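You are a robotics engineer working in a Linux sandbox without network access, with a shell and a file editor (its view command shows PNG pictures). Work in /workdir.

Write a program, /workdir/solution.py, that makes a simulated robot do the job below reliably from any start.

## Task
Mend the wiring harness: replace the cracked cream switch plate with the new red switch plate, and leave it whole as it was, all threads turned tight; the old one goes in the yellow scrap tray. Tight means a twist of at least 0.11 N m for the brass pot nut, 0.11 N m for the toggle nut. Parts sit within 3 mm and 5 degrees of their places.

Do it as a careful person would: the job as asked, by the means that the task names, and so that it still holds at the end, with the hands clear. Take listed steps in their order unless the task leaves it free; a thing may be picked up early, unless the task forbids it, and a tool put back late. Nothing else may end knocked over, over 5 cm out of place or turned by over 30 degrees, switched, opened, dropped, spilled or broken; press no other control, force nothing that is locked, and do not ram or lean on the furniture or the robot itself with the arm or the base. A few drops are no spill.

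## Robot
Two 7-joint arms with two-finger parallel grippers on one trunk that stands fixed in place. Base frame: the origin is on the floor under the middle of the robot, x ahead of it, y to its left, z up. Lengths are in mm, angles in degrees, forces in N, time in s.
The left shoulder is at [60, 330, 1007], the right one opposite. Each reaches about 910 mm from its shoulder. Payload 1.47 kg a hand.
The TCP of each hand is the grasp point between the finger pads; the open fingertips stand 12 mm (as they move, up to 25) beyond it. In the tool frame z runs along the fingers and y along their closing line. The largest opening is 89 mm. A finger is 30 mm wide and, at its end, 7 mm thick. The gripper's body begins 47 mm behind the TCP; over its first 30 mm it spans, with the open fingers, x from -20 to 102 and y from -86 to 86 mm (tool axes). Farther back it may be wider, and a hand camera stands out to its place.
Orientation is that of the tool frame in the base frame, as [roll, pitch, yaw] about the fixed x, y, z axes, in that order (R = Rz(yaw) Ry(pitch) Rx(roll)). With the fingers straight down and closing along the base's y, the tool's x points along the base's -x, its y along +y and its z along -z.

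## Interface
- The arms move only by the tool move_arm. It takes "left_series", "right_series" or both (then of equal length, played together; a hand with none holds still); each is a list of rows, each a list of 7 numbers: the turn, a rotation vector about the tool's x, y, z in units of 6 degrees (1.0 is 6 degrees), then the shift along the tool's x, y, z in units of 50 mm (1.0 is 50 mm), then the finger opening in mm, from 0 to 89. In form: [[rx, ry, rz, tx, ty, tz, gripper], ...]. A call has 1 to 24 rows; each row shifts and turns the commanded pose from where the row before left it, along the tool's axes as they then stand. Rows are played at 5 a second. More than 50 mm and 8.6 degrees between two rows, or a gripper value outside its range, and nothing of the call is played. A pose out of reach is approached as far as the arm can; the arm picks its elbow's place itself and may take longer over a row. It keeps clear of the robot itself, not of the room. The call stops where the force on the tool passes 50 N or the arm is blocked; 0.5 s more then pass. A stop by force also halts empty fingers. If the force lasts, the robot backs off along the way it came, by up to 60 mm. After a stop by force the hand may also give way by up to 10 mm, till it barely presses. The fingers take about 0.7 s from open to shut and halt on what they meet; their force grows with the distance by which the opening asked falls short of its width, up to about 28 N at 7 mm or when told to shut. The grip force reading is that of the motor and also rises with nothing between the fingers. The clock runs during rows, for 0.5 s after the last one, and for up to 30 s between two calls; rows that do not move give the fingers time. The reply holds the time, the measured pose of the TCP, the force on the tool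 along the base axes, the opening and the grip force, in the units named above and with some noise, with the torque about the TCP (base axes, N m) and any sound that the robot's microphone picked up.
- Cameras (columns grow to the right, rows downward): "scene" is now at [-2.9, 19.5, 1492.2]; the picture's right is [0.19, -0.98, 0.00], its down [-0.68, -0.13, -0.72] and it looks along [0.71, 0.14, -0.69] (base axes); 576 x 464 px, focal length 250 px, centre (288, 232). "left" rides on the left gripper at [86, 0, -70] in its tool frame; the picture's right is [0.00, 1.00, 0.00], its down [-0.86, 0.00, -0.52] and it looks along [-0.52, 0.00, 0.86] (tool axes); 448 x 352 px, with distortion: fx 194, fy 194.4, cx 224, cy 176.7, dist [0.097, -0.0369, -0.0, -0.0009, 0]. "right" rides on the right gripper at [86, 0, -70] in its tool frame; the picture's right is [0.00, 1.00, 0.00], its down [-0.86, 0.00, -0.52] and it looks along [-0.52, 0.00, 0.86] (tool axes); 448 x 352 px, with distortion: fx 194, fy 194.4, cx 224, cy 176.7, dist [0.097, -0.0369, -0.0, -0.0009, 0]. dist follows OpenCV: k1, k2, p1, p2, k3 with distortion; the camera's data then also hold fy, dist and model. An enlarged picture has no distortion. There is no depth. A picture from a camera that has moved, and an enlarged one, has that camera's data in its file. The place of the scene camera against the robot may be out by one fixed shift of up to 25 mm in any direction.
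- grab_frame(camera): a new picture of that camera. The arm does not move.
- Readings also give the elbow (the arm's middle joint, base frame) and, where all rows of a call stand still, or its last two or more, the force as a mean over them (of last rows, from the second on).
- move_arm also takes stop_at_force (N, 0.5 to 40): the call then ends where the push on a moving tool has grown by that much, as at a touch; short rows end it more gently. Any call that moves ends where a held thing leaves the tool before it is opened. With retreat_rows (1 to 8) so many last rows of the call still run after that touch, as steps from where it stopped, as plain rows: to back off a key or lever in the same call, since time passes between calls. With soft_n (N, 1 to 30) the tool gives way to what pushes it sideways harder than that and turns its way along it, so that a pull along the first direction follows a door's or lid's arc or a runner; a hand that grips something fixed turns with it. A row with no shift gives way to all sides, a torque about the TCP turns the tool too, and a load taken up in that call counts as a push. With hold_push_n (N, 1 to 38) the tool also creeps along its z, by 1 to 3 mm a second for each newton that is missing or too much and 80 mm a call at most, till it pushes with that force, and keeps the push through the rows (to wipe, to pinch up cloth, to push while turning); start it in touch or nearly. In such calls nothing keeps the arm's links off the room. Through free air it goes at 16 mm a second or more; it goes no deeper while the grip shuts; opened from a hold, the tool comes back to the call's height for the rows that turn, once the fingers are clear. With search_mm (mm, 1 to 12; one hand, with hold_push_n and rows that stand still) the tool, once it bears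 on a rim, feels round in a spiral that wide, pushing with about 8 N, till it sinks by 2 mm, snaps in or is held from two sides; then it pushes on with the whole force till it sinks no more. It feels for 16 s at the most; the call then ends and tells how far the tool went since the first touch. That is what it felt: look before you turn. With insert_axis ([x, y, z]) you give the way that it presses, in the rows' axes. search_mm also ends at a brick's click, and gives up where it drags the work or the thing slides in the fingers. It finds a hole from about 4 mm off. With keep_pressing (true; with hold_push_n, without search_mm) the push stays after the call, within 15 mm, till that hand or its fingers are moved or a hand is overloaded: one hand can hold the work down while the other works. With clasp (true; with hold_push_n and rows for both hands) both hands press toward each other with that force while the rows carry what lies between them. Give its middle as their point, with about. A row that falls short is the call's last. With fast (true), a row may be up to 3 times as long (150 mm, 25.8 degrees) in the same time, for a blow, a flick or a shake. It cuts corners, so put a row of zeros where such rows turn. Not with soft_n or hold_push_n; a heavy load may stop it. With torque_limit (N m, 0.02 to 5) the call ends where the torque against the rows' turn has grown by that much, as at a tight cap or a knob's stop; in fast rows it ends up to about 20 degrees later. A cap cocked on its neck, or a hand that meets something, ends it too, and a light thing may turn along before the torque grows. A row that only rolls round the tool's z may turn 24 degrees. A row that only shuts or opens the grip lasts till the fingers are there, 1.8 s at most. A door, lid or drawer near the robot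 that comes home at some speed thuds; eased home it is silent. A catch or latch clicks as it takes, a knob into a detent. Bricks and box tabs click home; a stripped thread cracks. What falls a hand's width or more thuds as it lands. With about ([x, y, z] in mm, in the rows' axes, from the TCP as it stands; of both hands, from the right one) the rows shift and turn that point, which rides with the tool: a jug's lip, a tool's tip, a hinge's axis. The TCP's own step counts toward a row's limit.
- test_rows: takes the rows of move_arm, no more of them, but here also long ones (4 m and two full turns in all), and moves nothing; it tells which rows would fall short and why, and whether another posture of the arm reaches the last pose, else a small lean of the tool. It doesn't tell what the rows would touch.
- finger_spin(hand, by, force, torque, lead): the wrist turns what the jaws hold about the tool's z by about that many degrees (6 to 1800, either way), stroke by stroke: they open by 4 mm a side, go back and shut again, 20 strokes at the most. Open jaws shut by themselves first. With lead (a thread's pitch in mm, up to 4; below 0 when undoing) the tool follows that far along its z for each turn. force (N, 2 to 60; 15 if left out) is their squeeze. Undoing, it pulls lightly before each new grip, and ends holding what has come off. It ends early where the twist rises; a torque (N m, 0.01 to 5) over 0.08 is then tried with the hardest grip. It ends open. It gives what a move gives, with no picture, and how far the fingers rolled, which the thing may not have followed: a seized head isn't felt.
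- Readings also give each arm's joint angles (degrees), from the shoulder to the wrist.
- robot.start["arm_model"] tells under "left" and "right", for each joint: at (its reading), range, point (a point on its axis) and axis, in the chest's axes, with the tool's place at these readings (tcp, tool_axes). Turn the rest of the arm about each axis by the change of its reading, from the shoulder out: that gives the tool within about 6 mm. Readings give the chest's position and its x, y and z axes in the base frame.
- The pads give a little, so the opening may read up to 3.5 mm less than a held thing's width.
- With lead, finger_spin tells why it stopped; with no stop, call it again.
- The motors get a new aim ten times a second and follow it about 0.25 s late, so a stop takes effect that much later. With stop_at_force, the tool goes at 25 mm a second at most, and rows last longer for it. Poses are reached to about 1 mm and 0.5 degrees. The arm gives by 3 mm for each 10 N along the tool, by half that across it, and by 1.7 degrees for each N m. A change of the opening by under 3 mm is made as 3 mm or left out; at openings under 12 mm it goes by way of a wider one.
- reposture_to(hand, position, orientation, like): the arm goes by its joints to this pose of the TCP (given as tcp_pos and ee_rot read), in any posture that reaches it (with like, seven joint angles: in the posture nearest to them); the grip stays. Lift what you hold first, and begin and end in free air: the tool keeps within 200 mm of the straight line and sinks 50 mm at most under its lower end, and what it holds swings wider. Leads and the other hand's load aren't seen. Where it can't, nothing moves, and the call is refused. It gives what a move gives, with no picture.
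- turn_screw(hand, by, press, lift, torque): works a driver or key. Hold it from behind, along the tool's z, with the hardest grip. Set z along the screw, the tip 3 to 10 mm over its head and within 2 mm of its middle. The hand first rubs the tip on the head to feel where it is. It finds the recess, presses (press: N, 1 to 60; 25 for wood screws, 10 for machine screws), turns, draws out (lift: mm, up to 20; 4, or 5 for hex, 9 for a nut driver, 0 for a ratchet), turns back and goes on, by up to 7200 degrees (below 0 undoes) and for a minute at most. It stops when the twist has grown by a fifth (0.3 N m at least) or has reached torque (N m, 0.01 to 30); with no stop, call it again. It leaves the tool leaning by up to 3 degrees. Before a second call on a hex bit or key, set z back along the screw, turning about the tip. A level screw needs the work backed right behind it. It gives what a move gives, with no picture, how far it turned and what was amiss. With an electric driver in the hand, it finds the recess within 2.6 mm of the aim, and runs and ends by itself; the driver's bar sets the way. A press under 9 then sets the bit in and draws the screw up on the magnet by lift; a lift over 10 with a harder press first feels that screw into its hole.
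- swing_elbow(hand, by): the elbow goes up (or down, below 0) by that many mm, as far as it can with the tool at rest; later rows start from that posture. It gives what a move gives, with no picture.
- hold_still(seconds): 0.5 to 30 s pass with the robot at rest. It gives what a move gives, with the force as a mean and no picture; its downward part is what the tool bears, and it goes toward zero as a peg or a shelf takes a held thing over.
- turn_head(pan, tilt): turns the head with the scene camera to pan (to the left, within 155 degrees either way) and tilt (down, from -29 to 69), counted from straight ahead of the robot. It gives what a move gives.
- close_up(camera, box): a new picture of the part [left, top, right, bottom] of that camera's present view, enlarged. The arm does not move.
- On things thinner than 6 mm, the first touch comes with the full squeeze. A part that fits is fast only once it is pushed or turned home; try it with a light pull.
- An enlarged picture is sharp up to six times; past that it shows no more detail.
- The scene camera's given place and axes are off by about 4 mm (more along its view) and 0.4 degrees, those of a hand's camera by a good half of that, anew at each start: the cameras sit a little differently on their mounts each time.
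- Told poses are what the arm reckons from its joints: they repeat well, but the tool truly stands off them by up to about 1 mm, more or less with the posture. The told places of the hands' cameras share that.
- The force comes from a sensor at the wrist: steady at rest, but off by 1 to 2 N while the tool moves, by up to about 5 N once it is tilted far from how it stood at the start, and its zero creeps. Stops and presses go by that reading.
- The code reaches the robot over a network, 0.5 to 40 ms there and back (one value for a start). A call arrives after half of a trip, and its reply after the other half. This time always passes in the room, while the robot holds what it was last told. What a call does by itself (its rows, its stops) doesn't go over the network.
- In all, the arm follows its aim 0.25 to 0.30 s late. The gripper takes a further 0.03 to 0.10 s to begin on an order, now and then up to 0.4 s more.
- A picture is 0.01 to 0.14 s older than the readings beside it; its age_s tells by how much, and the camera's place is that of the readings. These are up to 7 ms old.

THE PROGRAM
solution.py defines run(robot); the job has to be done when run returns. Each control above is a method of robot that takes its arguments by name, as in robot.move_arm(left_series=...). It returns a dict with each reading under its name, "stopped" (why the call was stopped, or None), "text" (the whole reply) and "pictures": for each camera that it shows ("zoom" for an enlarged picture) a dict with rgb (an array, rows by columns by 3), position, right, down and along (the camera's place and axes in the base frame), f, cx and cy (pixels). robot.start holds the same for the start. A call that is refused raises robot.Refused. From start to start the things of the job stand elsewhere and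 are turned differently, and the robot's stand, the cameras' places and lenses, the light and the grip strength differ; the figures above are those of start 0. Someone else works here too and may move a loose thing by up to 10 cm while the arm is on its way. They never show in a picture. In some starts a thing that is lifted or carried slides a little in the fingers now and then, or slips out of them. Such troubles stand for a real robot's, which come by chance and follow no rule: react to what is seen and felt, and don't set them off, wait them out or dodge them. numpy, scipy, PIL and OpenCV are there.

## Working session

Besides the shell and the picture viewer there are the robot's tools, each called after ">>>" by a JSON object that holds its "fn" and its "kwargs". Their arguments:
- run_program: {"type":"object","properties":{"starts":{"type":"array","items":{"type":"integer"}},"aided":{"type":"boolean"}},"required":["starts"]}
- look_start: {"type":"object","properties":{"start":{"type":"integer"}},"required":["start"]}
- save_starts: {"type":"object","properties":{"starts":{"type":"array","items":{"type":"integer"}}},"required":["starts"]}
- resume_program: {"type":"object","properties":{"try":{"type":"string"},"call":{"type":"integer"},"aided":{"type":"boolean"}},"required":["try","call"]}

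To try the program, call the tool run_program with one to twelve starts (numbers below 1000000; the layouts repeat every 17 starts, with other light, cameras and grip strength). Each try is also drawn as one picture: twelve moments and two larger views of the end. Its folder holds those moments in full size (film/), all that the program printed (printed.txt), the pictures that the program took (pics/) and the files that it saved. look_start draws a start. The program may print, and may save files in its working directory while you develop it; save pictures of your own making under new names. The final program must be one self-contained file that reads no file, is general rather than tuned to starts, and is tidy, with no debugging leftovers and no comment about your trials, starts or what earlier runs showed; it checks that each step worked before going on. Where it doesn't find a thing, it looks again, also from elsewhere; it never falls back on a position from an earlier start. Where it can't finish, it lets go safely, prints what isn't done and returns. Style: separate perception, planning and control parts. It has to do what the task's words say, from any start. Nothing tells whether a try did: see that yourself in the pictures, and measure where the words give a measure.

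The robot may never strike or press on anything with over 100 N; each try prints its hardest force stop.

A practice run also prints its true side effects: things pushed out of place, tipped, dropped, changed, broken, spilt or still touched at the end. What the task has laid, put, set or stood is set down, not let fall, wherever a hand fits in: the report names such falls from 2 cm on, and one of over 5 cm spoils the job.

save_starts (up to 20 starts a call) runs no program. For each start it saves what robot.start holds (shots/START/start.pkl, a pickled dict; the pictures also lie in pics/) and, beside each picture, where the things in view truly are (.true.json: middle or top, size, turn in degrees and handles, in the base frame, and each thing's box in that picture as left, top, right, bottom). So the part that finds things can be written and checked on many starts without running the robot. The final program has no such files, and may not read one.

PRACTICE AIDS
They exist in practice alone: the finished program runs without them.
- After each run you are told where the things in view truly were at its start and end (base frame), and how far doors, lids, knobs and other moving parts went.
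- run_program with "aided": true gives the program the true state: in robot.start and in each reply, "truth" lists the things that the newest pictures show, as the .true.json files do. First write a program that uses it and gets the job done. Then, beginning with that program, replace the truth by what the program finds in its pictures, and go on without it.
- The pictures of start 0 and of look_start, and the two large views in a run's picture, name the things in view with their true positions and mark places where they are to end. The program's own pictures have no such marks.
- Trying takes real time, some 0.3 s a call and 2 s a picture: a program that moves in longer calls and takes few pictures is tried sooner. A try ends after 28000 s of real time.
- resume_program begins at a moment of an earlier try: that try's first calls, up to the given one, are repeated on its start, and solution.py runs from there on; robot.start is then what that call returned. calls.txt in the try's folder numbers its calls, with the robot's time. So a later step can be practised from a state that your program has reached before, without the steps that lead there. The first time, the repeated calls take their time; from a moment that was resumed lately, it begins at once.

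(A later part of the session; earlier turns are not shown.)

View /workdir/runs/052_start59/film.png

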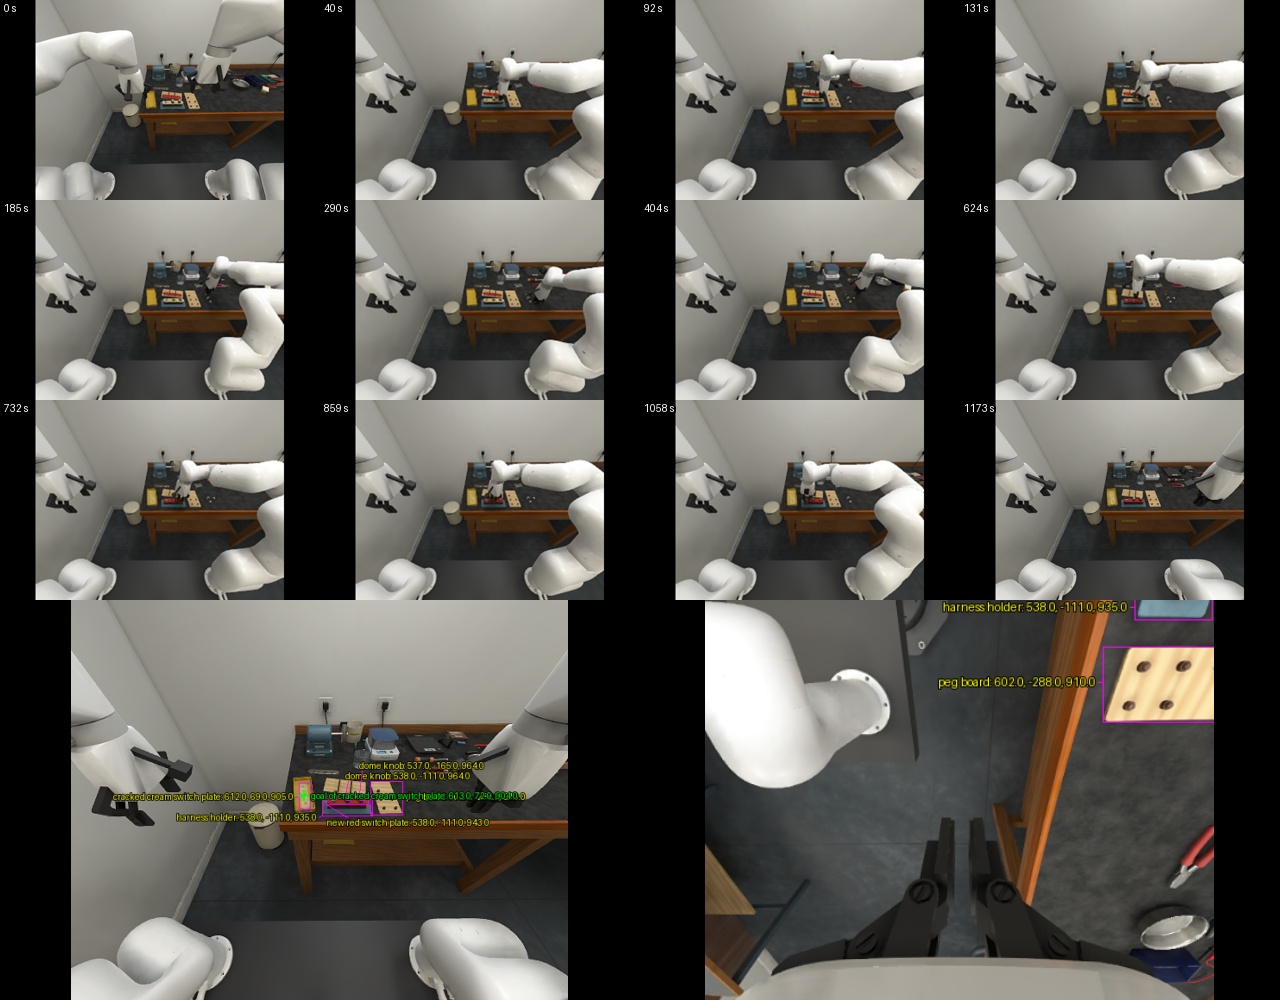

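>>> {"fn": "run_program", "kwargs": {"starts": [75,78,79,80,81,76,82,84,86,89,92,96], "aided": false}}

```text
start 75: the program ran to its end; ended at 1121 s after 734 calls; force stops 0; side effects: none; picture: runs/053_start75/film.png
truly, at the start (base frame, mm): new red switch plate middle [584.0, -108.0, 916.0], turned -92.0 degrees; black dress washer middle [490.0, -110.0, 946.0], turned -90.0 degrees; black dress washer middle [490.0, -164.0, 946.0], turned -90.0 degrees; dome knob middle [490.0, -110.0, 964.0], turned -90.0 degrees; brass pot nut middle [490.0, -164.0, 951.0], turned -90.0 degrees; dome knob middle [490.0, -164.0, 964.0], turned -90.0 degrees; toggle nut middle [490.0, -54.0, 947.0], turned -90.0 degrees; cracked cream switch plate middle [490.0, -110.0, 943.0], turned -90.0 degrees; scrap top [542.0, 75.0, 904.0], turned -91.0 degrees; yellow scrap tray middle [542.0, 75.0, 912.0], turned -91.0 degrees; harness holder middle [490.0, -110.0, 935.0], turned -90.0 degrees; peg board middle [552.0, -288.0, 910.0], turned -90.0 degrees; plate rest middle [610.0, -109.0, 907.0], turned -92.0 degrees
truly, at the end (base frame, mm): new red switch plate middle [485.0, -112.0, 943.0], turned -90.0 degrees; black dress washer middle [485.0, -112.0, 946.0], turned -90.0 degrees; black dress washer middle [485.0, -166.0, 946.0], turned -92.0 degrees; brass pot nut middle [485.0, -112.0, 951.0], turned -87.0 degrees; dome knob middle [485.0, -112.0, 964.0], turned -90.0 degrees; brass pot nut middle [484.0, -166.0, 951.0], turned -87.0 degrees; dome knob middle [484.0, -166.0, 964.0], turned -90.0 degrees; toggle nut middle [485.0, -56.0, 947.0], turned -85.0 degrees; cracked cream switch plate middle [540.0, 76.0, 905.0], turned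 -1.0 degrees; scrap top [542.0, 75.0, 904.0], turned -91.0 degrees; peg board middle [552.0, -288.0, 910.0], turned -90.0 degrees; harness holder middle [485.0, -112.0, 935.0], turned -90.0 degrees
truly, parts that move: cleaner start key slides from 0 (shut) to 2 (open) mm: -0 at the start, -0 to -0 on the way, -0 at the end; buffer power key slides from 0 (shut) to 2 (open) mm: -0 at the start, -0 to -0 on the way, -0 at the end
brass pot nut: tight with 0.20 N m
brass pot nut: tight with 0.17 N m
toggle nut: tight with 0.20 N m
Done.

start 78: the program ran to its end; ended at 1142 s after 757 calls; force stops 0; side effects: none; picture: runs/053_start78/film.png
truly, at the start (base frame, mm): new red switch plate middle [676.0, -65.0, 916.0], turned -91.0 degrees; black dress washer middle [540.0, -60.0, 946.0], turned -90.0 degrees; black dress washer middle [540.0, -114.0, 946.0], turned -90.0 degrees; dome knob middle [540.0, -60.0, 964.0], turned -90.0 degrees; dome knob middle [540.0, -114.0, 964.0], turned -90.0 degrees; toggle nut middle [540.0, -4.0, 947.0], turned -90.0 degrees; cracked cream switch plate middle [540.0, -60.0, 943.0], turned -90.0 degrees; scrap top [630.0, 130.0, 904.0], turned -100.0 degrees; harness holder middle [540.0, -60.0, 935.0], turned -90.0 degrees; yellow scrap tray middle [630.0, 130.0, 912.0], turned -100.0 degrees; peg board middle [602.0, -238.0, 910.0], turned -90.0 degrees
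truly, at the end (base frame, mm): new red switch plate middle [538.0, -60.0, 943.0], turned -91.0 degrees; black dress washer middle [538.0, -60.0, 946.0], turned -91.0 degrees; black dress washer middle [537.0, -114.0, 946.0], turned -91.0 degrees; brass pot nut middle [537.0, -60.0, 951.0], turned -87.0 degrees; dome knob middle [537.0, -60.0, 964.0], turned -90.0 degrees; dome knob middle [537.0, -114.0, 964.0], turned -90.0 degrees; toggle nut middle [538.0, -4.0, 947.0], turned -86.0 degrees; cracked cream switch plate middle [633.0, 130.0, 905.0], turned -10.0 degrees; scrap top [630.0, 130.0, 904.0], turned -100.0 degrees; peg board middle [602.0, -238.0, 910.0], turned -90.0 degrees
truly, parts that move: buffing wheel turns from 0 (shut) to 360 (open) degrees: 0 at the start, 0 to 0 on the way, 0 at the end; cleaner lid turns from 0 (shut) to 105 (open) degrees: -0 at the start, -0 to -0 on the way, -0 at the end
brass pot nut: tight with 0.20 N m
brass pot nut: tight with 0.19 N m
toggle nut: tight with 0.20 N m
Done.

start 79: the program ran to its end; ended at 1137 s after 752 calls; force stops 0; side effects: none; picture: runs/053_start79/film.png
truly, at the start (base frame, mm): new red switch plate middle [703.0, -54.0, 916.0], turned -78.0 degrees; black dress washer middle [590.0, -60.0, 946.0], turned -90.0 degrees; black dress washer middle [590.0, -114.0, 946.0], turned -90.0 degrees; dome knob middle [590.0, -60.0, 964.0], turned -90.0 degrees; dome knob middle [590.0, -114.0, 964.0], turned -90.0 degrees; toggle nut middle [590.0, -4.0, 947.0], turned -90.0 degrees; cracked cream switch plate middle [590.0, -60.0, 943.0], turned -90.0 degrees; scrap top [682.0, 133.0, 904.0], turned -86.0 degrees; harness holder middle [590.0, -60.0,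 935.0], turned -90.0 degrees; peg board middle [652.0, -238.0, 910.0], turned -90.0 degrees; yellow scrap tray middle [682.0, 133.0, 912.0], turned -86.0 degrees
truly, at the end (base frame, mm): new red switch plate middle [588.0, -62.0, 943.0], turned -90.0 degrees; black dress washer middle [589.0, -62.0, 946.0], turned -92.0 degrees; black dress washer middle [588.0, -116.0, 946.0], turned -93.0 degrees; brass pot nut middle [588.0, -62.0, 951.0], turned -90.0 degrees; dome knob middle [588.0, -62.0, 964.0], turned -90.0 degrees; dome knob middle [588.0, -116.0, 964.0], turned -90.0 degrees; toggle nut middle [588.0, -6.0, 947.0], turned -87.0 degrees; cracked cream switch plate middle [681.0, 133.0, 905.0], turned -176.0 degrees; scrap top [682.0, 133.0, 904.0], turned -86.0 degrees
truly, parts that move: buffing wheel turns from 0 (shut) to 360 (open) degrees: 0 at the start, 0 to 0 on the way, 0 at the end
brass pot nut: tight with 0.22 N m
brass pot nut: tight with 0.19 N m
toggle nut: tight with 0.26 N m
Done.

start 80: the program ran to its end; ended at 1158 s after 761 calls; force stops 0; side effects: none; picture: runs/053_start80/film.png
truly, at the start (base frame, mm): new red switch plate middle [652.0, -17.0, 916.0], turned -77.0 degrees; black dress washer middle [540.0, -10.0, 946.0], turned -90.0 degrees; black dress washer middle [540.0, -64.0, 946.0], turned -90.0 degrees; dome knob middle [540.0, -10.0, 964.0], turned -90.0 degrees; brass pot nut middle [540.0, -64.0, 951.0], turned -90.0 degrees; dome knob middle [540.0, -64.0, 964.0], turned -90.0 degrees; toggle nut middle [540.0, 46.0, 947.0], turned -90.0 degrees; cracked cream switch plate middle [540.0, -10.0, 943.0], turned -90.0 degrees; scrap top [624.0, 157.0, 904.0], turned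 -91.0 degrees; harness holder middle [540.0, -10.0, 935.0], turned -90.0 degrees; yellow scrap tray middle [624.0, 157.0, 912.0], turned -91.0 degrees; peg board middle [602.0, -188.0, 910.0], turned -90.0 degrees; plate rest middle [677.0, -12.0, 907.0], turned -77.0 degrees
truly, at the end (base frame, mm): new red switch plate middle [541.0, -10.0, 943.0], turned -91.0 degrees; black dress washer middle [541.0, -10.0, 946.0], turned -91.0 degrees; black dress washer middle [540.0, -64.0, 946.0], turned -92.0 degrees; brass pot nut middle [541.0, -10.0, 951.0], turned -89.0 degrees; dome knob middle [541.0, -10.0, 964.0], turned -90.0 degrees; brass pot nut middle [541.0, -64.0, 951.0], turned -88.0 degrees; dome knob middle [541.0, -64.0, 964.0], turned -90.0 degrees; toggle nut middle [541.0, 46.0, 947.0], turned -86.0 degrees; cracked cream switch plate middle [620.0, 154.0, 905.0], turned 0.0 degrees; scrap top [624.0, 156.0, 904.0], turned -91.0 degrees
brass pot nut: tight with 0.21 N m
brass pot nut: tight with 0.18 N m
toggle nut: tight with 0.23 N m
Done.

start 81: the program ran to its end; ended at 1180 s after 760 calls; force stops 0; side effects: none; picture: runs/053_start81/film.png
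truly, at the start (base frame, mm): new red switch plate middle [554.0, -119.0, 916.0], turned -80.0 degrees; black dress washer middle [440.0, -110.0, 946.0], turned -90.0 degrees; black dress washer middle [440.0, -164.0, 946.0], turned -90.0 degrees; dome knob middle [440.0, -110.0, 964.0], turned -90.0 degrees; dome knob middle [440.0, -164.0, 964.0], turned -90.0 degrees; toggle nut middle [440.0, -54.0, 947.0], turned -90.0 degrees; cracked cream switch plate middle [440.0, -110.0, 943.0], turned -90.0 degrees; scrap top [505.0, 73.0, 904.0], turned -93.0 degrees; yellow scrap tray middle [505.0, 73.0, 912.0], turned -93.0 degrees; harness holder middle [440.0, -110.0, 935.0], turned -90.0 degrees; peg board middle [502.0, -288.0, 910.0], turned -90.0 degrees; plate rest middle [579.0, -114.0, 907.0], turned -80.0 degrees; dull control plate middle [690.0, -20.0, 901.0], turned -95.0 degrees
truly, at the end (base frame, mm): new red switch plate middle [439.0, -112.0, 943.0], turned -91.0 degrees; black dress washer middle [439.0, -112.0, 946.0], turned -96.0 degrees; black dress washer middle [439.0, -166.0, 946.0], turned -91.0 degrees; brass pot nut middle [439.0, -112.0, 951.0], turned -84.0 degrees; dome knob middle [439.0, -112.0, 964.0], turned -90.0 degrees; brass pot nut middle [439.0, -166.0, 951.0], turned -87.0 degrees; dome knob middle [439.0, -166.0, 964.0], turned -90.0 degrees; toggle nut middle [439.0, -56.0, 947.0], turned -88.0 degrees; cracked cream switch plate middle [506.0, 72.0, 905.0], turned -3.0 degrees; scrap top [505.0, 73.0, 904.0], turned -93.0 degrees; peg board middle [502.0, -288.0, 910.0], turned -90.0 degrees; harness holder middle [439.0, -112.0, 935.0], turned -90.0 degrees
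truly, parts that move: cleaner start key slides from 0 (shut) to 2 (open) mm: -0 at the start, -0 to -0 on the way, -0 at the end; buffer power key slides from 0 (shut) to 2 (open) mm: -0 at the start, -0 to -0 on the way, -0 at the end; cleaner lid turns from 0 (shut) to 105 (open) degrees: -0 at the start, -0 to -0 on the way, -0 at the end; buffing wheel turns from 0 (shut) to 360 (open) degrees: 0 at the start, 0 to 0 on the way, 0 at the end
put back a washer: the fingers closed to 0.0 mm where 26 mm were expected
brass pot nut: tight with 0.21 N m
brass pot nut: tight with 0.21 N m
toggle nut: tight with 0.22 N m
Done.

start 76: the program ran to its end; ended at 1151 s after 749 calls; force stops 0; side effects: none; picture: runs/053_start76/film.png
truly, at the start (base frame, mm): new red switch plate middle [641.0, -113.0, 916.0], turned -101.0 degrees; black dress washer middle [540.0, -110.0, 946.0], turned -90.0 degrees; black dress washer middle [540.0, -164.0, 946.0], turned -90.0 degrees; brass pot nut middle [540.0, -110.0, 951.0], turned -90.0 degrees; dome knob middle [540.0, -110.0, 964.0], turned -90.0 degrees; brass pot nut middle [540.0, -164.0, 951.0], turned -90.0 degrees; dome knob middle [540.0, -164.0, 964.0], turned -90.0 degrees; toggle nut middle [540.0, -54.0, 947.0], turned -90.0 degrees; cracked cream switch plate middle [540.0, -110.0, 943.0], turned -90.0 degrees; scrap top [613.0, 74.0, 904.0], turned -83.0 degrees; yellow scrap tray middle [613.0, 74.0, 912.0], turned -83.0 degrees; harness holder middle [540.0, -110.0, 935.0], turned -90.0 degrees; peg board middle [602.0, -288.0, 910.0], turned -90.0 degrees; plate rest middle [667.0, -118.0, 907.0], turned -101.0 degrees
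truly, at the end (base frame, mm): new red switch plate middle [539.0, -109.0, 943.0], turned -90.0 degrees; black dress washer middle [539.0, -109.0, 946.0], turned -92.0 degrees; black dress washer middle [539.0, -163.0, 946.0], turned -108.0 degrees; brass pot nut middle [539.0, -109.0, 951.0], turned -85.0 degrees; dome knob middle [539.0, -109.0, 964.0], turned -90.0 degrees; brass pot nut middle [539.0, -163.0, 951.0], turned -86.0 degrees; dome knob middle [539.0, -163.0, 964.0], turned -90.0 degrees; toggle nut middle [539.0, -53.0, 947.0], turned -85.0 degrees; cracked cream switch plate middle [613.0, 74.0, 905.0], turned 7.0 degrees; scrap top [613.0, 74.0, 904.0], turned -83.0 degrees; peg board middle [602.0, -288.0, 910.0], turned -90.0 degrees
brass pot nut: tight with 0.18 N m
brass pot nut: tight with 0.18 N m
toggle nut: tight with 0.20 N m
Done.

start 82: the program ran to its end; ended at 1131 s after 750 calls; force stops 0; side effects: none; picture: runs/053_start82/film.png
truly, at the start (base frame, mm): new red switch plate middle [709.0, -159.0, 916.0], turned -93.0 degrees; black dress washer middle [590.0, -160.0, 946.0], turned -90.0 degrees; black dress washer middle [590.0, -214.0, 946.0], turned -90.0 degrees; brass pot nut middle [590.0, -160.0, 951.0], turned -90.0 degrees; dome knob middle [590.0, -160.0, 964.0], turned -90.0 degrees; brass pot nut middle [590.0, -214.0, 951.0], turned -90.0 degrees; dome knob middle [590.0, -214.0, 964.0], turned -90.0 degrees; toggle nut middle [590.0, -104.0, 947.0], turned -90.0 degrees; cracked cream switch plate middle [590.0, -160.0, 943.0], turned -90.0 degrees; scrap top [681.0, 30.0, 904.0], turned -91.0 degrees; yellow scrap tray middle [681.0, 30.0, 912.0], turned -91.0 degrees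; harness holder middle [590.0, -160.0, 935.0], turned -90.0 degrees
truly, at the end (base frame, mm): new red switch plate middle [589.0, -162.0, 943.0], turned -90.0 degrees; black dress washer middle [589.0, -162.0, 946.0], turned -90.0 degrees; black dress washer middle [589.0, -216.0, 946.0], turned -75.0 degrees; brass pot nut middle [589.0, -162.0, 951.0], turned -43.0 degrees; dome knob middle [589.0, -162.0, 964.0], turned -90.0 degrees; brass pot nut middle [589.0, -216.0, 951.0], turned -43.0 degrees; dome knob middle [589.0, -216.0, 964.0], turned -90.0 degrees; cracked cream switch plate middle [682.0, 28.0, 905.0], turned -1.0 degrees; scrap top [681.0, 30.0, 904.0], turned -91.0 degrees
brass pot nut: tight with 0.19 N m
brass pot nut: tight with 0.21 N m
toggle nut: tight with 0.21 N m
Done.

start 84: the program ran to its end; ended at 1120 s after 730 calls; force stops 0; side effects: none; picture: runs/053_start84/film.png
truly, at the start (base frame, mm): new red switch plate middle [584.0, -115.0, 916.0], turned -90.0 degrees; black dress washer middle [490.0, -110.0, 946.0], turned -90.0 degrees; black dress washer middle [490.0, -164.0, 946.0], turned -90.0 degrees; dome knob middle [490.0, -110.0, 964.0], turned -90.0 degrees; dome knob middle [490.0, -164.0, 964.0], turned -90.0 degrees; toggle nut middle [490.0, -54.0, 947.0], turned -90.0 degrees; cracked cream switch plate middle [490.0, -110.0, 943.0], turned -90.0 degrees; scrap top [554.0, 76.0, 904.0], turned -85.0 degrees; yellow scrap tray middle [554.0, 76.0, 912.0], turned -85.0 degrees; harness holder middle [490.0, -110.0, 935.0], turned -90.0 degrees; plate rest middle [610.0, -115.0, 907.0], turned -90.0 degrees; peg board middle [552.0, -288.0, 910.0], turned -90.0 degrees
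truly, at the end (base frame, mm): new red switch plate middle [490.0, -111.0, 943.0], turned -90.0 degrees; black dress washer middle [491.0, -110.0, 946.0], turned -90.0 degrees; black dress washer middle [490.0, -164.0, 946.0], turned -91.0 degrees; brass pot nut middle [490.0, -110.0, 951.0], turned -89.0 degrees; dome knob middle [490.0, -110.0, 964.0], turned -90.0 degrees; dome knob middle [490.0, -164.0, 964.0], turned -90.0 degrees; toggle nut middle [490.0, -54.0, 947.0], turned -86.0 degrees; cracked cream switch plate middle [554.0, 76.0, 905.0], turned 4.0 degrees; scrap top [554.0, 76.0, 904.0], turned -85.0 degrees; peg board middle [552.0, -288.0, 910.0], turned -90.0 degrees; harness holder middle [490.0, -110.0, 935.0], turned -90.0 degrees
truly, parts that move: buffer power key slides from 0 (shut) to 2 (open) mm: -0 at the start, -0 to -0 on the way, -0 at the end; buffing wheel turns from 0 (shut) to 360 (open) degrees: 0 at the start, 0 to 0 on the way, 0 at the end; cleaner lid turns from 0 (shut) to 105 (open) degrees: -0 at the start, -0 to -0 on the way, -0 at the end
brass pot nut: tight with 0.21 N m
brass pot nut: tight with 0.20 N m
toggle nut: tight with 0.23 N m
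Done.

start 86: the program ran to its end; ended at 1132 s after 732 calls; force stops 0; side effects: none; picture: runs/053_start86/film.png
truly, at the start (base frame, mm): new red switch plate middle [553.0, -14.0, 916.0], turned -85.0 degrees; black dress washer middle [440.0, -10.0, 946.0], turned -90.0 degrees; black dress washer middle [440.0, -64.0, 946.0], turned -90.0 degrees; dome knob middle [440.0, -10.0, 964.0], turned -90.0 degrees; dome knob middle [440.0, -64.0, 964.0], turned -90.0 degrees; toggle nut middle [440.0, 46.0, 947.0], turned -90.0 degrees; cracked cream switch plate middle [440.0, -10.0, 943.0], turned -90.0 degrees; scrap top [529.0, 167.0, 904.0], turned -83.0 degrees; harness holder middle [440.0, -10.0, 935.0], turned -90.0 degrees; yellow scrap tray middle [529.0, 167.0, 912.0], turned -83.0 degrees; peg board middle [502.0, -188.0, 910.0], turned -90.0 degrees; plate rest middle [579.0, -12.0, 907.0], turned -85.0 degrees; dull control plate middle [690.0, 80.0, 901.0], turned -95.0 degrees
truly, at the end (base frame, mm): new red switch plate middle [440.0, -10.0, 943.0], turned -91.0 degrees; black dress washer middle [440.0, -10.0, 946.0], turned -93.0 degrees; black dress washer middle [439.0, -64.0, 946.0], turned -92.0 degrees; brass pot nut middle [439.0, -10.0, 951.0], turned -92.0 degrees; dome knob middle [439.0, -10.0, 964.0], turned -90.0 degrees; dome knob middle [439.0, -64.0, 964.0], turned -90.0 degrees; toggle nut middle [440.0, 46.0, 947.0], turned -83.0 degrees; cracked cream switch plate middle [531.0, 164.0, 905.0], turned 7.0 degrees; scrap top [529.0, 166.0, 904.0], turned -83.0 degrees; peg board middle [502.0, -188.0, 910.0], turned -90.0 degrees; yellow scrap tray middle [529.0, 166.0, 912.0], turned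 -83.0 degrees
truly, parts that move: buffer power key slides from 0 (shut) to 2 (open) mm: -0 at the start, -0 to -0 on the way, -0 at the end; cleaner start key slides from 0 (shut) to 2 (open) mm: -0 at the start, -0 to -0 on the way, -0 at the end; cleaner lid turns from 0 (shut) to 105 (open) degrees: -0 at the start, -0 to -0 on the way, -0 at the end; buffing wheel turns from 0 (shut) to 360 (open) degrees: 0 at the start, 0 to 0 on the way, 0 at the end
brass pot nut: tight with 0.22 N m
brass pot nut: tight with 0.20 N m
toggle nut: tight with 0.19 N m
Done.

start 89: the program ran to its end; ended at 852 s after 441 calls; force stops 0; side effects: sp old was dropped, not set down; picture: runs/053_start89/film.png
truly, at the start (base frame, mm): new red switch plate middle [590.0, -75.0, 916.0], turned -78.0 degrees; black dress washer middle [490.0, -60.0, 946.0], turned -90.0 degrees; black dress washer middle [490.0, -114.0, 946.0], turned -90.0 degrees; brass pot nut middle [490.0, -60.0, 951.0], turned -90.0 degrees; dome knob middle [490.0, -60.0, 964.0], turned -90.0 degrees; brass pot nut middle [490.0, -114.0, 951.0], turned -90.0 degrees; dome knob middle [490.0, -114.0, 964.0], turned -90.0 degrees; toggle nut middle [490.0, -4.0, 947.0], turned -90.0 degrees; cracked cream switch plate middle [490.0, -60.0, 943.0], turned -90.0 degrees; scrap top [536.0, 127.0, 904.0], turned -77.0 degrees; yellow scrap tray middle [536.0, 127.0, 912.0], turned -77.0 degrees; harness holder middle [490.0, -60.0, 935.0], turned -90.0 degrees; peg board middle [552.0, -238.0, 910.0], turned -90.0 degrees; plate rest middle [616.0, -69.0, 907.0], turned -78.0 degrees
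truly, at the end (base frame, mm): new red switch plate middle [592.0, -75.0, 916.0], turned -79.0 degrees; black dress washer middle [604.0, -433.0, 902.0], turned -91.0 degrees; black dress washer middle [649.0, -391.0, 902.0], turned -90.0 degrees; brass pot nut middle [498.0, -428.0, 902.0], turned -68.0 degrees; dome knob middle [549.0, -379.0, 909.0], turned -90.0 degrees; brass pot nut middle [598.0, -380.0, 902.0], turned -67.0 degrees; dome knob middle [498.0, -379.0, 909.0], turned -90.0 degrees; toggle nut middle [549.0, -431.0, 903.0], turned -67.0 degrees; cracked cream switch plate middle [536.0, 8.0, 920.0], turned -78.0 degrees; scrap top [536.0, 127.0, 904.0], turned -77.0 degrees; peg board middle [552.0, -238.0, 910.0], turned -90.0 degrees; yellow scrap tray middle [536.0, 127.0, 912.0], turned -77.0 degrees
truly, parts that move: cleaner start key slides from 0 (shut) to 2 (open) mm: -0 at the start, -0 to -0 on the way, -0 at the end
lay the old plate in the tray: it slipped out of the fingers
lay the old plate in the tray: the fingers do not get down round the old plate
lay the old plate in the tray: the fingers do not get down round the old plate
lay the old plate in the tray: the fingers do not get down round the old plate
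lay the old plate in the tray: the fingers do not get down round the old plate
lay the old plate in the tray: the fingers do not get down round the old plate
lay the old plate in the tray: the fingers do not get down round the old plate
lay the old plate in the tray: the fingers do not get down round the old plate
lay the old plate in the tray: the fingers do not get down round the old plate
lay the old plate in the tray: the fingers do not get down round the old plate
Not done: lay the old plate in the tray; fit the new plate; put back a washer; put back a washer; put back a brass pot nut; put back a brass pot nut; put back a toggle nut; put back a knob; put back a knob

start 92: the program ran to its end; ended at 1163 s after 751 calls; force stops 0; side effects: none; picture: runs/053_start92/film.png
truly, at the start (base frame, mm): new red switch plate middle [584.0, -108.0, 916.0], turned -92.0 degrees; black dress washer middle [490.0, -110.0, 946.0], turned -90.0 degrees; black dress washer middle [490.0, -164.0, 946.0], turned -90.0 degrees; dome knob middle [490.0, -110.0, 964.0], turned -90.0 degrees; brass pot nut middle [490.0, -164.0, 951.0], turned -90.0 degrees; dome knob middle [490.0, -164.0, 964.0], turned -90.0 degrees; toggle nut middle [490.0, -54.0, 947.0], turned -90.0 degrees; cracked cream switch plate middle [490.0, -110.0, 943.0], turned -90.0 degrees; scrap top [542.0, 75.0, 904.0], turned -91.0 degrees; yellow scrap tray middle [542.0, 75.0, 912.0], turned -91.0 degrees; harness holder middle [490.0, -110.0, 935.0], turned -90.0 degrees; peg board middle [552.0, -288.0, 910.0], turned -90.0 degrees; plate rest middle [610.0, -109.0, 907.0], turned -92.0 degrees
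truly, at the end (base frame, mm): new red switch plate middle [490.0, -111.0, 943.0], turned -91.0 degrees; black dress washer middle [490.0, -111.0, 946.0], turned -90.0 degrees; black dress washer middle [489.0, -165.0, 946.0], turned -93.0 degrees; brass pot nut middle [490.0, -111.0, 951.0], turned -89.0 degrees; dome knob middle [490.0, -111.0, 964.0], turned -90.0 degrees; brass pot nut middle [489.0, -165.0, 951.0], turned -89.0 degrees; dome knob middle [489.0, -165.0, 964.0], turned -90.0 degrees; toggle nut middle [490.0, -55.0, 947.0], turned -89.0 degrees; cracked cream switch plate middle [543.0, 73.0, 905.0], turned -1.0 degrees; scrap top [542.0, 75.0, 904.0], turned -91.0 degrees; peg board middle [552.0, -288.0, 910.0], turned -90.0 degrees; harness holder middle [490.0, -111.0, 935.0], turned -90.0 degrees
truly, parts that move: cleaner lid turns from 0 (shut) to 105 (open) degrees: -0 at the start, -0 to -0 on the way, -0 at the end; buffing wheel turns from 0 (shut) to 360 (open) degrees: 0 at the start, 0 to 0 on the way, 0 at the end
brass pot nut: tight with 0.19 N m
brass pot nut: tight with 0.19 N m
toggle nut: tight with 0.19 N m
Done.

start 96: the program ran to its end; ended at 1147 s after 754 calls; force stops 0; side effects: none; picture: runs/053_start96/film.png
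truly, at the start (base frame, mm): new red switch plate middle [703.0, -54.0, 916.0], turned -78.0 degrees; black dress washer middle [590.0, -60.0, 946.0], turned -90.0 degrees; black dress washer middle [590.0, -114.0, 946.0], turned -90.0 degrees; brass pot nut middle [590.0, -60.0, 951.0], turned -90.0 degrees; dome knob middle [590.0, -60.0, 964.0], turned -90.0 degrees; dome knob middle [590.0, -114.0, 964.0], turned -90.0 degrees; toggle nut middle [590.0, -4.0, 947.0], turned -90.0 degrees; cracked cream switch plate middle [590.0, -60.0, 943.0], turned -90.0 degrees; scrap top [682.0, 133.0, 904.0], turned -86.0 degrees; harness holder middle [590.0, -60.0, 935.0], turned -90.0 degrees; peg board middle [652.0, -238.0, 910.0], turned -90.0 degrees; yellow scrap tray middle [682.0, 133.0, 912.0], turned -86.0 degrees
truly, at the end (base frame, mm): new red switch plate middle [589.0, -59.0, 943.0], turned -90.0 degrees; black dress washer middle [589.0, -59.0, 946.0], turned -91.0 degrees; brass pot nut middle [589.0, -59.0, 951.0], turned -90.0 degrees; dome knob middle [589.0, -59.0, 964.0], turned -80.0 degrees; dome knob middle [589.0, -113.0, 964.0], turned -90.0 degrees; toggle nut middle [589.0, -3.0, 947.0], turned -86.0 degrees; cracked cream switch plate middle [682.0, 128.0, 905.0], turned 4.0 degrees; scrap top [682.0, 131.0, 904.0], turned -86.0 degrees
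brass pot nut: tight with 0.21 N m
brass pot nut: tight with 0.17 N m
toggle nut: tight with 0.21 N m
Done.
```

```bash
cd /workdir; ls runs/053_start89/pics | grep png | tr '\n' ' '; echo; sed -n 285,441p runs/053_start89/calls.txt | awk '{printf "%s:%s:%s  ", $1,$2,$4} END {print ""}'; ls dev dev/src 2>/dev/null; wc -l /tmp/src_052/*
```

```text
000_left.png 000_right.png 000_scene.png 001_left.png 002_right.png 007_zoom.png 010_zoom.png 013_zoom.png 016_zoom.png 023_zoom.png 026_zoom.png 045_zoom.png 050_zoom.png 069_zoom.png 074_zoom.png 146_zoom.png 150_zoom.png 217_zoom.png 221_zoom.png 287_zoom.png 292_zoom.png 312_zoom.png 316_zoom.png 336_zoom.png 340_zoom.png 344_zoom.png 358_zoom.png 360_zoom.png 365_zoom.png 373_zoom.png 375_zoom.png 380_zoom.png 388_zoom.png 390_zoom.png 395_zoom.png 403_zoom.png 405_zoom.png 410_zoom.png 418_zoom.png 420_zoom.png 425_zoom.png 433_zoom.png 435_zoom.png 440_zoom.png 448_zoom.png 450_zoom.png 455_zoom.png 463_zoom.png 465_zoom.png 470_zoom.png 479_zoom.png 481_zoom.png 485_zoom.png 
285:451.2:move_arm  286:454.1:move_arm  287:456.1:move_arm  288:458.3:move_arm  289:459.0:move_arm  290:459.9:move_arm  291:461.0:move_arm  292:462.0:move_arm  293:462.0:close_up  294:463.2:move_arm  295:464.1:move_arm  296:466.9:move_arm  297:466.9:close_up  298:472.4:move_arm  299:473.9:move_arm  300:473.9:close_up  301:475.0:move_arm  302:475.7:reposture_to  303:477.5:move_arm  304:479.8:move_arm  305:480.9:move_arm  306:482.7:move_arm  307:483.4:move_arm  308:485.1:move_arm  309:486.8:move_arm  310:488.5:move_arm  311:489.2:move_arm  312:490.6:move_arm  313:493.9:move_arm  314:493.9:close_up  315:496.4:move_arm  316:496.4:close_up  317:531.8:move_arm  318:533.1:move_arm  319:535.4:move_arm  320:535.4:close_up  321:536.4:move_arm  322:537.2:reposture_to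  323:538.4:move_arm  324:539.4:move_arm  325:540.5:move_arm  326:541.4:move_arm  327:545.9:move_arm  328:546.0:close_up  329:548.5:move_arm  330:548.5:close_up  331:569.1:move_arm  332:570.4:move_arm  333:572.8:move_arm  334:572.8:close_up  335:573.7:move_arm  336:574.5:reposture_to  337:575.5:move_arm  338:576.5:move_arm  339:577.6:move_arm  340:578.5:move_arm  341:583.0:move_arm  342:583.0:close_up  343:585.6:move_arm  344:585.6:close_up  345:605.9:move_arm  346:607.2:move_arm  347:609.5:move_arm  348:609.5:close_up  349:610.5:move_arm  350:611.2:reposture_to  351:612.7:move_arm  352:613.6:move_arm  353:614.7:move_arm  354:615.6:move_arm  355:620.1:move_arm  356:620.2:close_up  357:622.7:move_arm  358:622.7:close_up  359:643.8:move_arm  360:645.1:move_arm  361:647.4:move_arm  362:647.4:close_up  363:648.4:move_arm  364:649.1:reposture_to  365:650.6:move_arm  366:651.5:move_arm  367:652.6:move_arm  368:653.5:move_arm  369:658.1:move_arm  370:658.1:close_up  371:660.6:move_arm  372:660.6:close_up  373:681.0:move_arm  374:682.3:move_arm  375:684.6:move_arm  376:684.7:close_up  377:685.6:move_arm  378:686.4:reposture_to  379:687.8:move_arm  380:688.8:move_arm  381:689.9:move_arm  382:690.8:move_arm  383:695.3:move_arm  384:695.3:close_up  385:697.9:move_arm  386:697.9:close_up  387:718.4:move_arm  388:719.7:move_arm  389:722.1:move_arm  390:722.1:close_up  391:723.0:move_arm  392:723.8:reposture_to  393:725.2:move_arm  394:726.1:move_arm  395:727.3:move_arm  396:728.2:move_arm  397:732.7:move_arm  398:732.7:close_up  399:735.3:move_arm  400:735.3:close_up  401:756.1:move_arm  402:757.4:move_arm  403:759.7:move_arm  404:759.7:close_up  405:760.7:move_arm  406:761.5:reposture_to  407:762.9:move_arm  408:763.9:move_arm  409:765.0:move_arm  410:765.9:move_arm  411:770.4:move_arm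  412:770.5:close_up  413:773.0:move_arm  414:773.0:close_up  415:794.4:move_arm  416:795.7:move_arm  417:798.0:move_arm  418:798.0:close_up  419:799.0:move_arm  420:799.8:reposture_to  421:801.4:move_arm  422:802.3:move_arm  423:803.5:move_arm  424:804.4:move_arm  425:808.9:move_arm  426:809.6:reposture_to  427:809.6:close_up  428:812.2:move_arm  429:812.2:close_up  430:835.9:move_arm  431:837.3:move_arm  432:839.6:move_arm  433:839.6:close_up  434:840.6:move_arm  435:841.3:reposture_to  436:842.8:move_arm  437:843.7:move_arm  438:844.9:move_arm  439:845.8:move_arm  440:847.1:move_arm  441:852.4:move_arm  
dev:
base.py
build.sh
e1.py
e10.py
e11.py
e12.py
e13.py
e14.py
e15.py
e2.py
e3.py
e4.py
e5.py
e6.py
e7.py
e8.py
e9.py
ed.py
f.sh
f2.sh
fitp.py
flip.py
gap.py
held.py
hid.py
hook.py
hook2.py
im.py
inj.py
inj2.py
lay.py
lib.py
lint.py
loc.py
mock.py
mont.py
nom.py
offs.py
old_30_ctrl.py
onp.py
pinj.py
pm.py
reach.py
rec.py
s.sh
t1.py
tw.py
vm.py
wide.py
   23 /tmp/src_052/00_head.py
  128 /tmp/src_052/10_geom.py
  291 /tmp/src_052/20_perc.py
  127 /tmp/src_052/22_things.py
  193 /tmp/src_052/24_cams.py
  279 /tmp/src_052/30_ctrl.py
  318 /tmp/src_052/40_plan.py
  673 /tmp/src_052/42_job.py
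 2032 total
```

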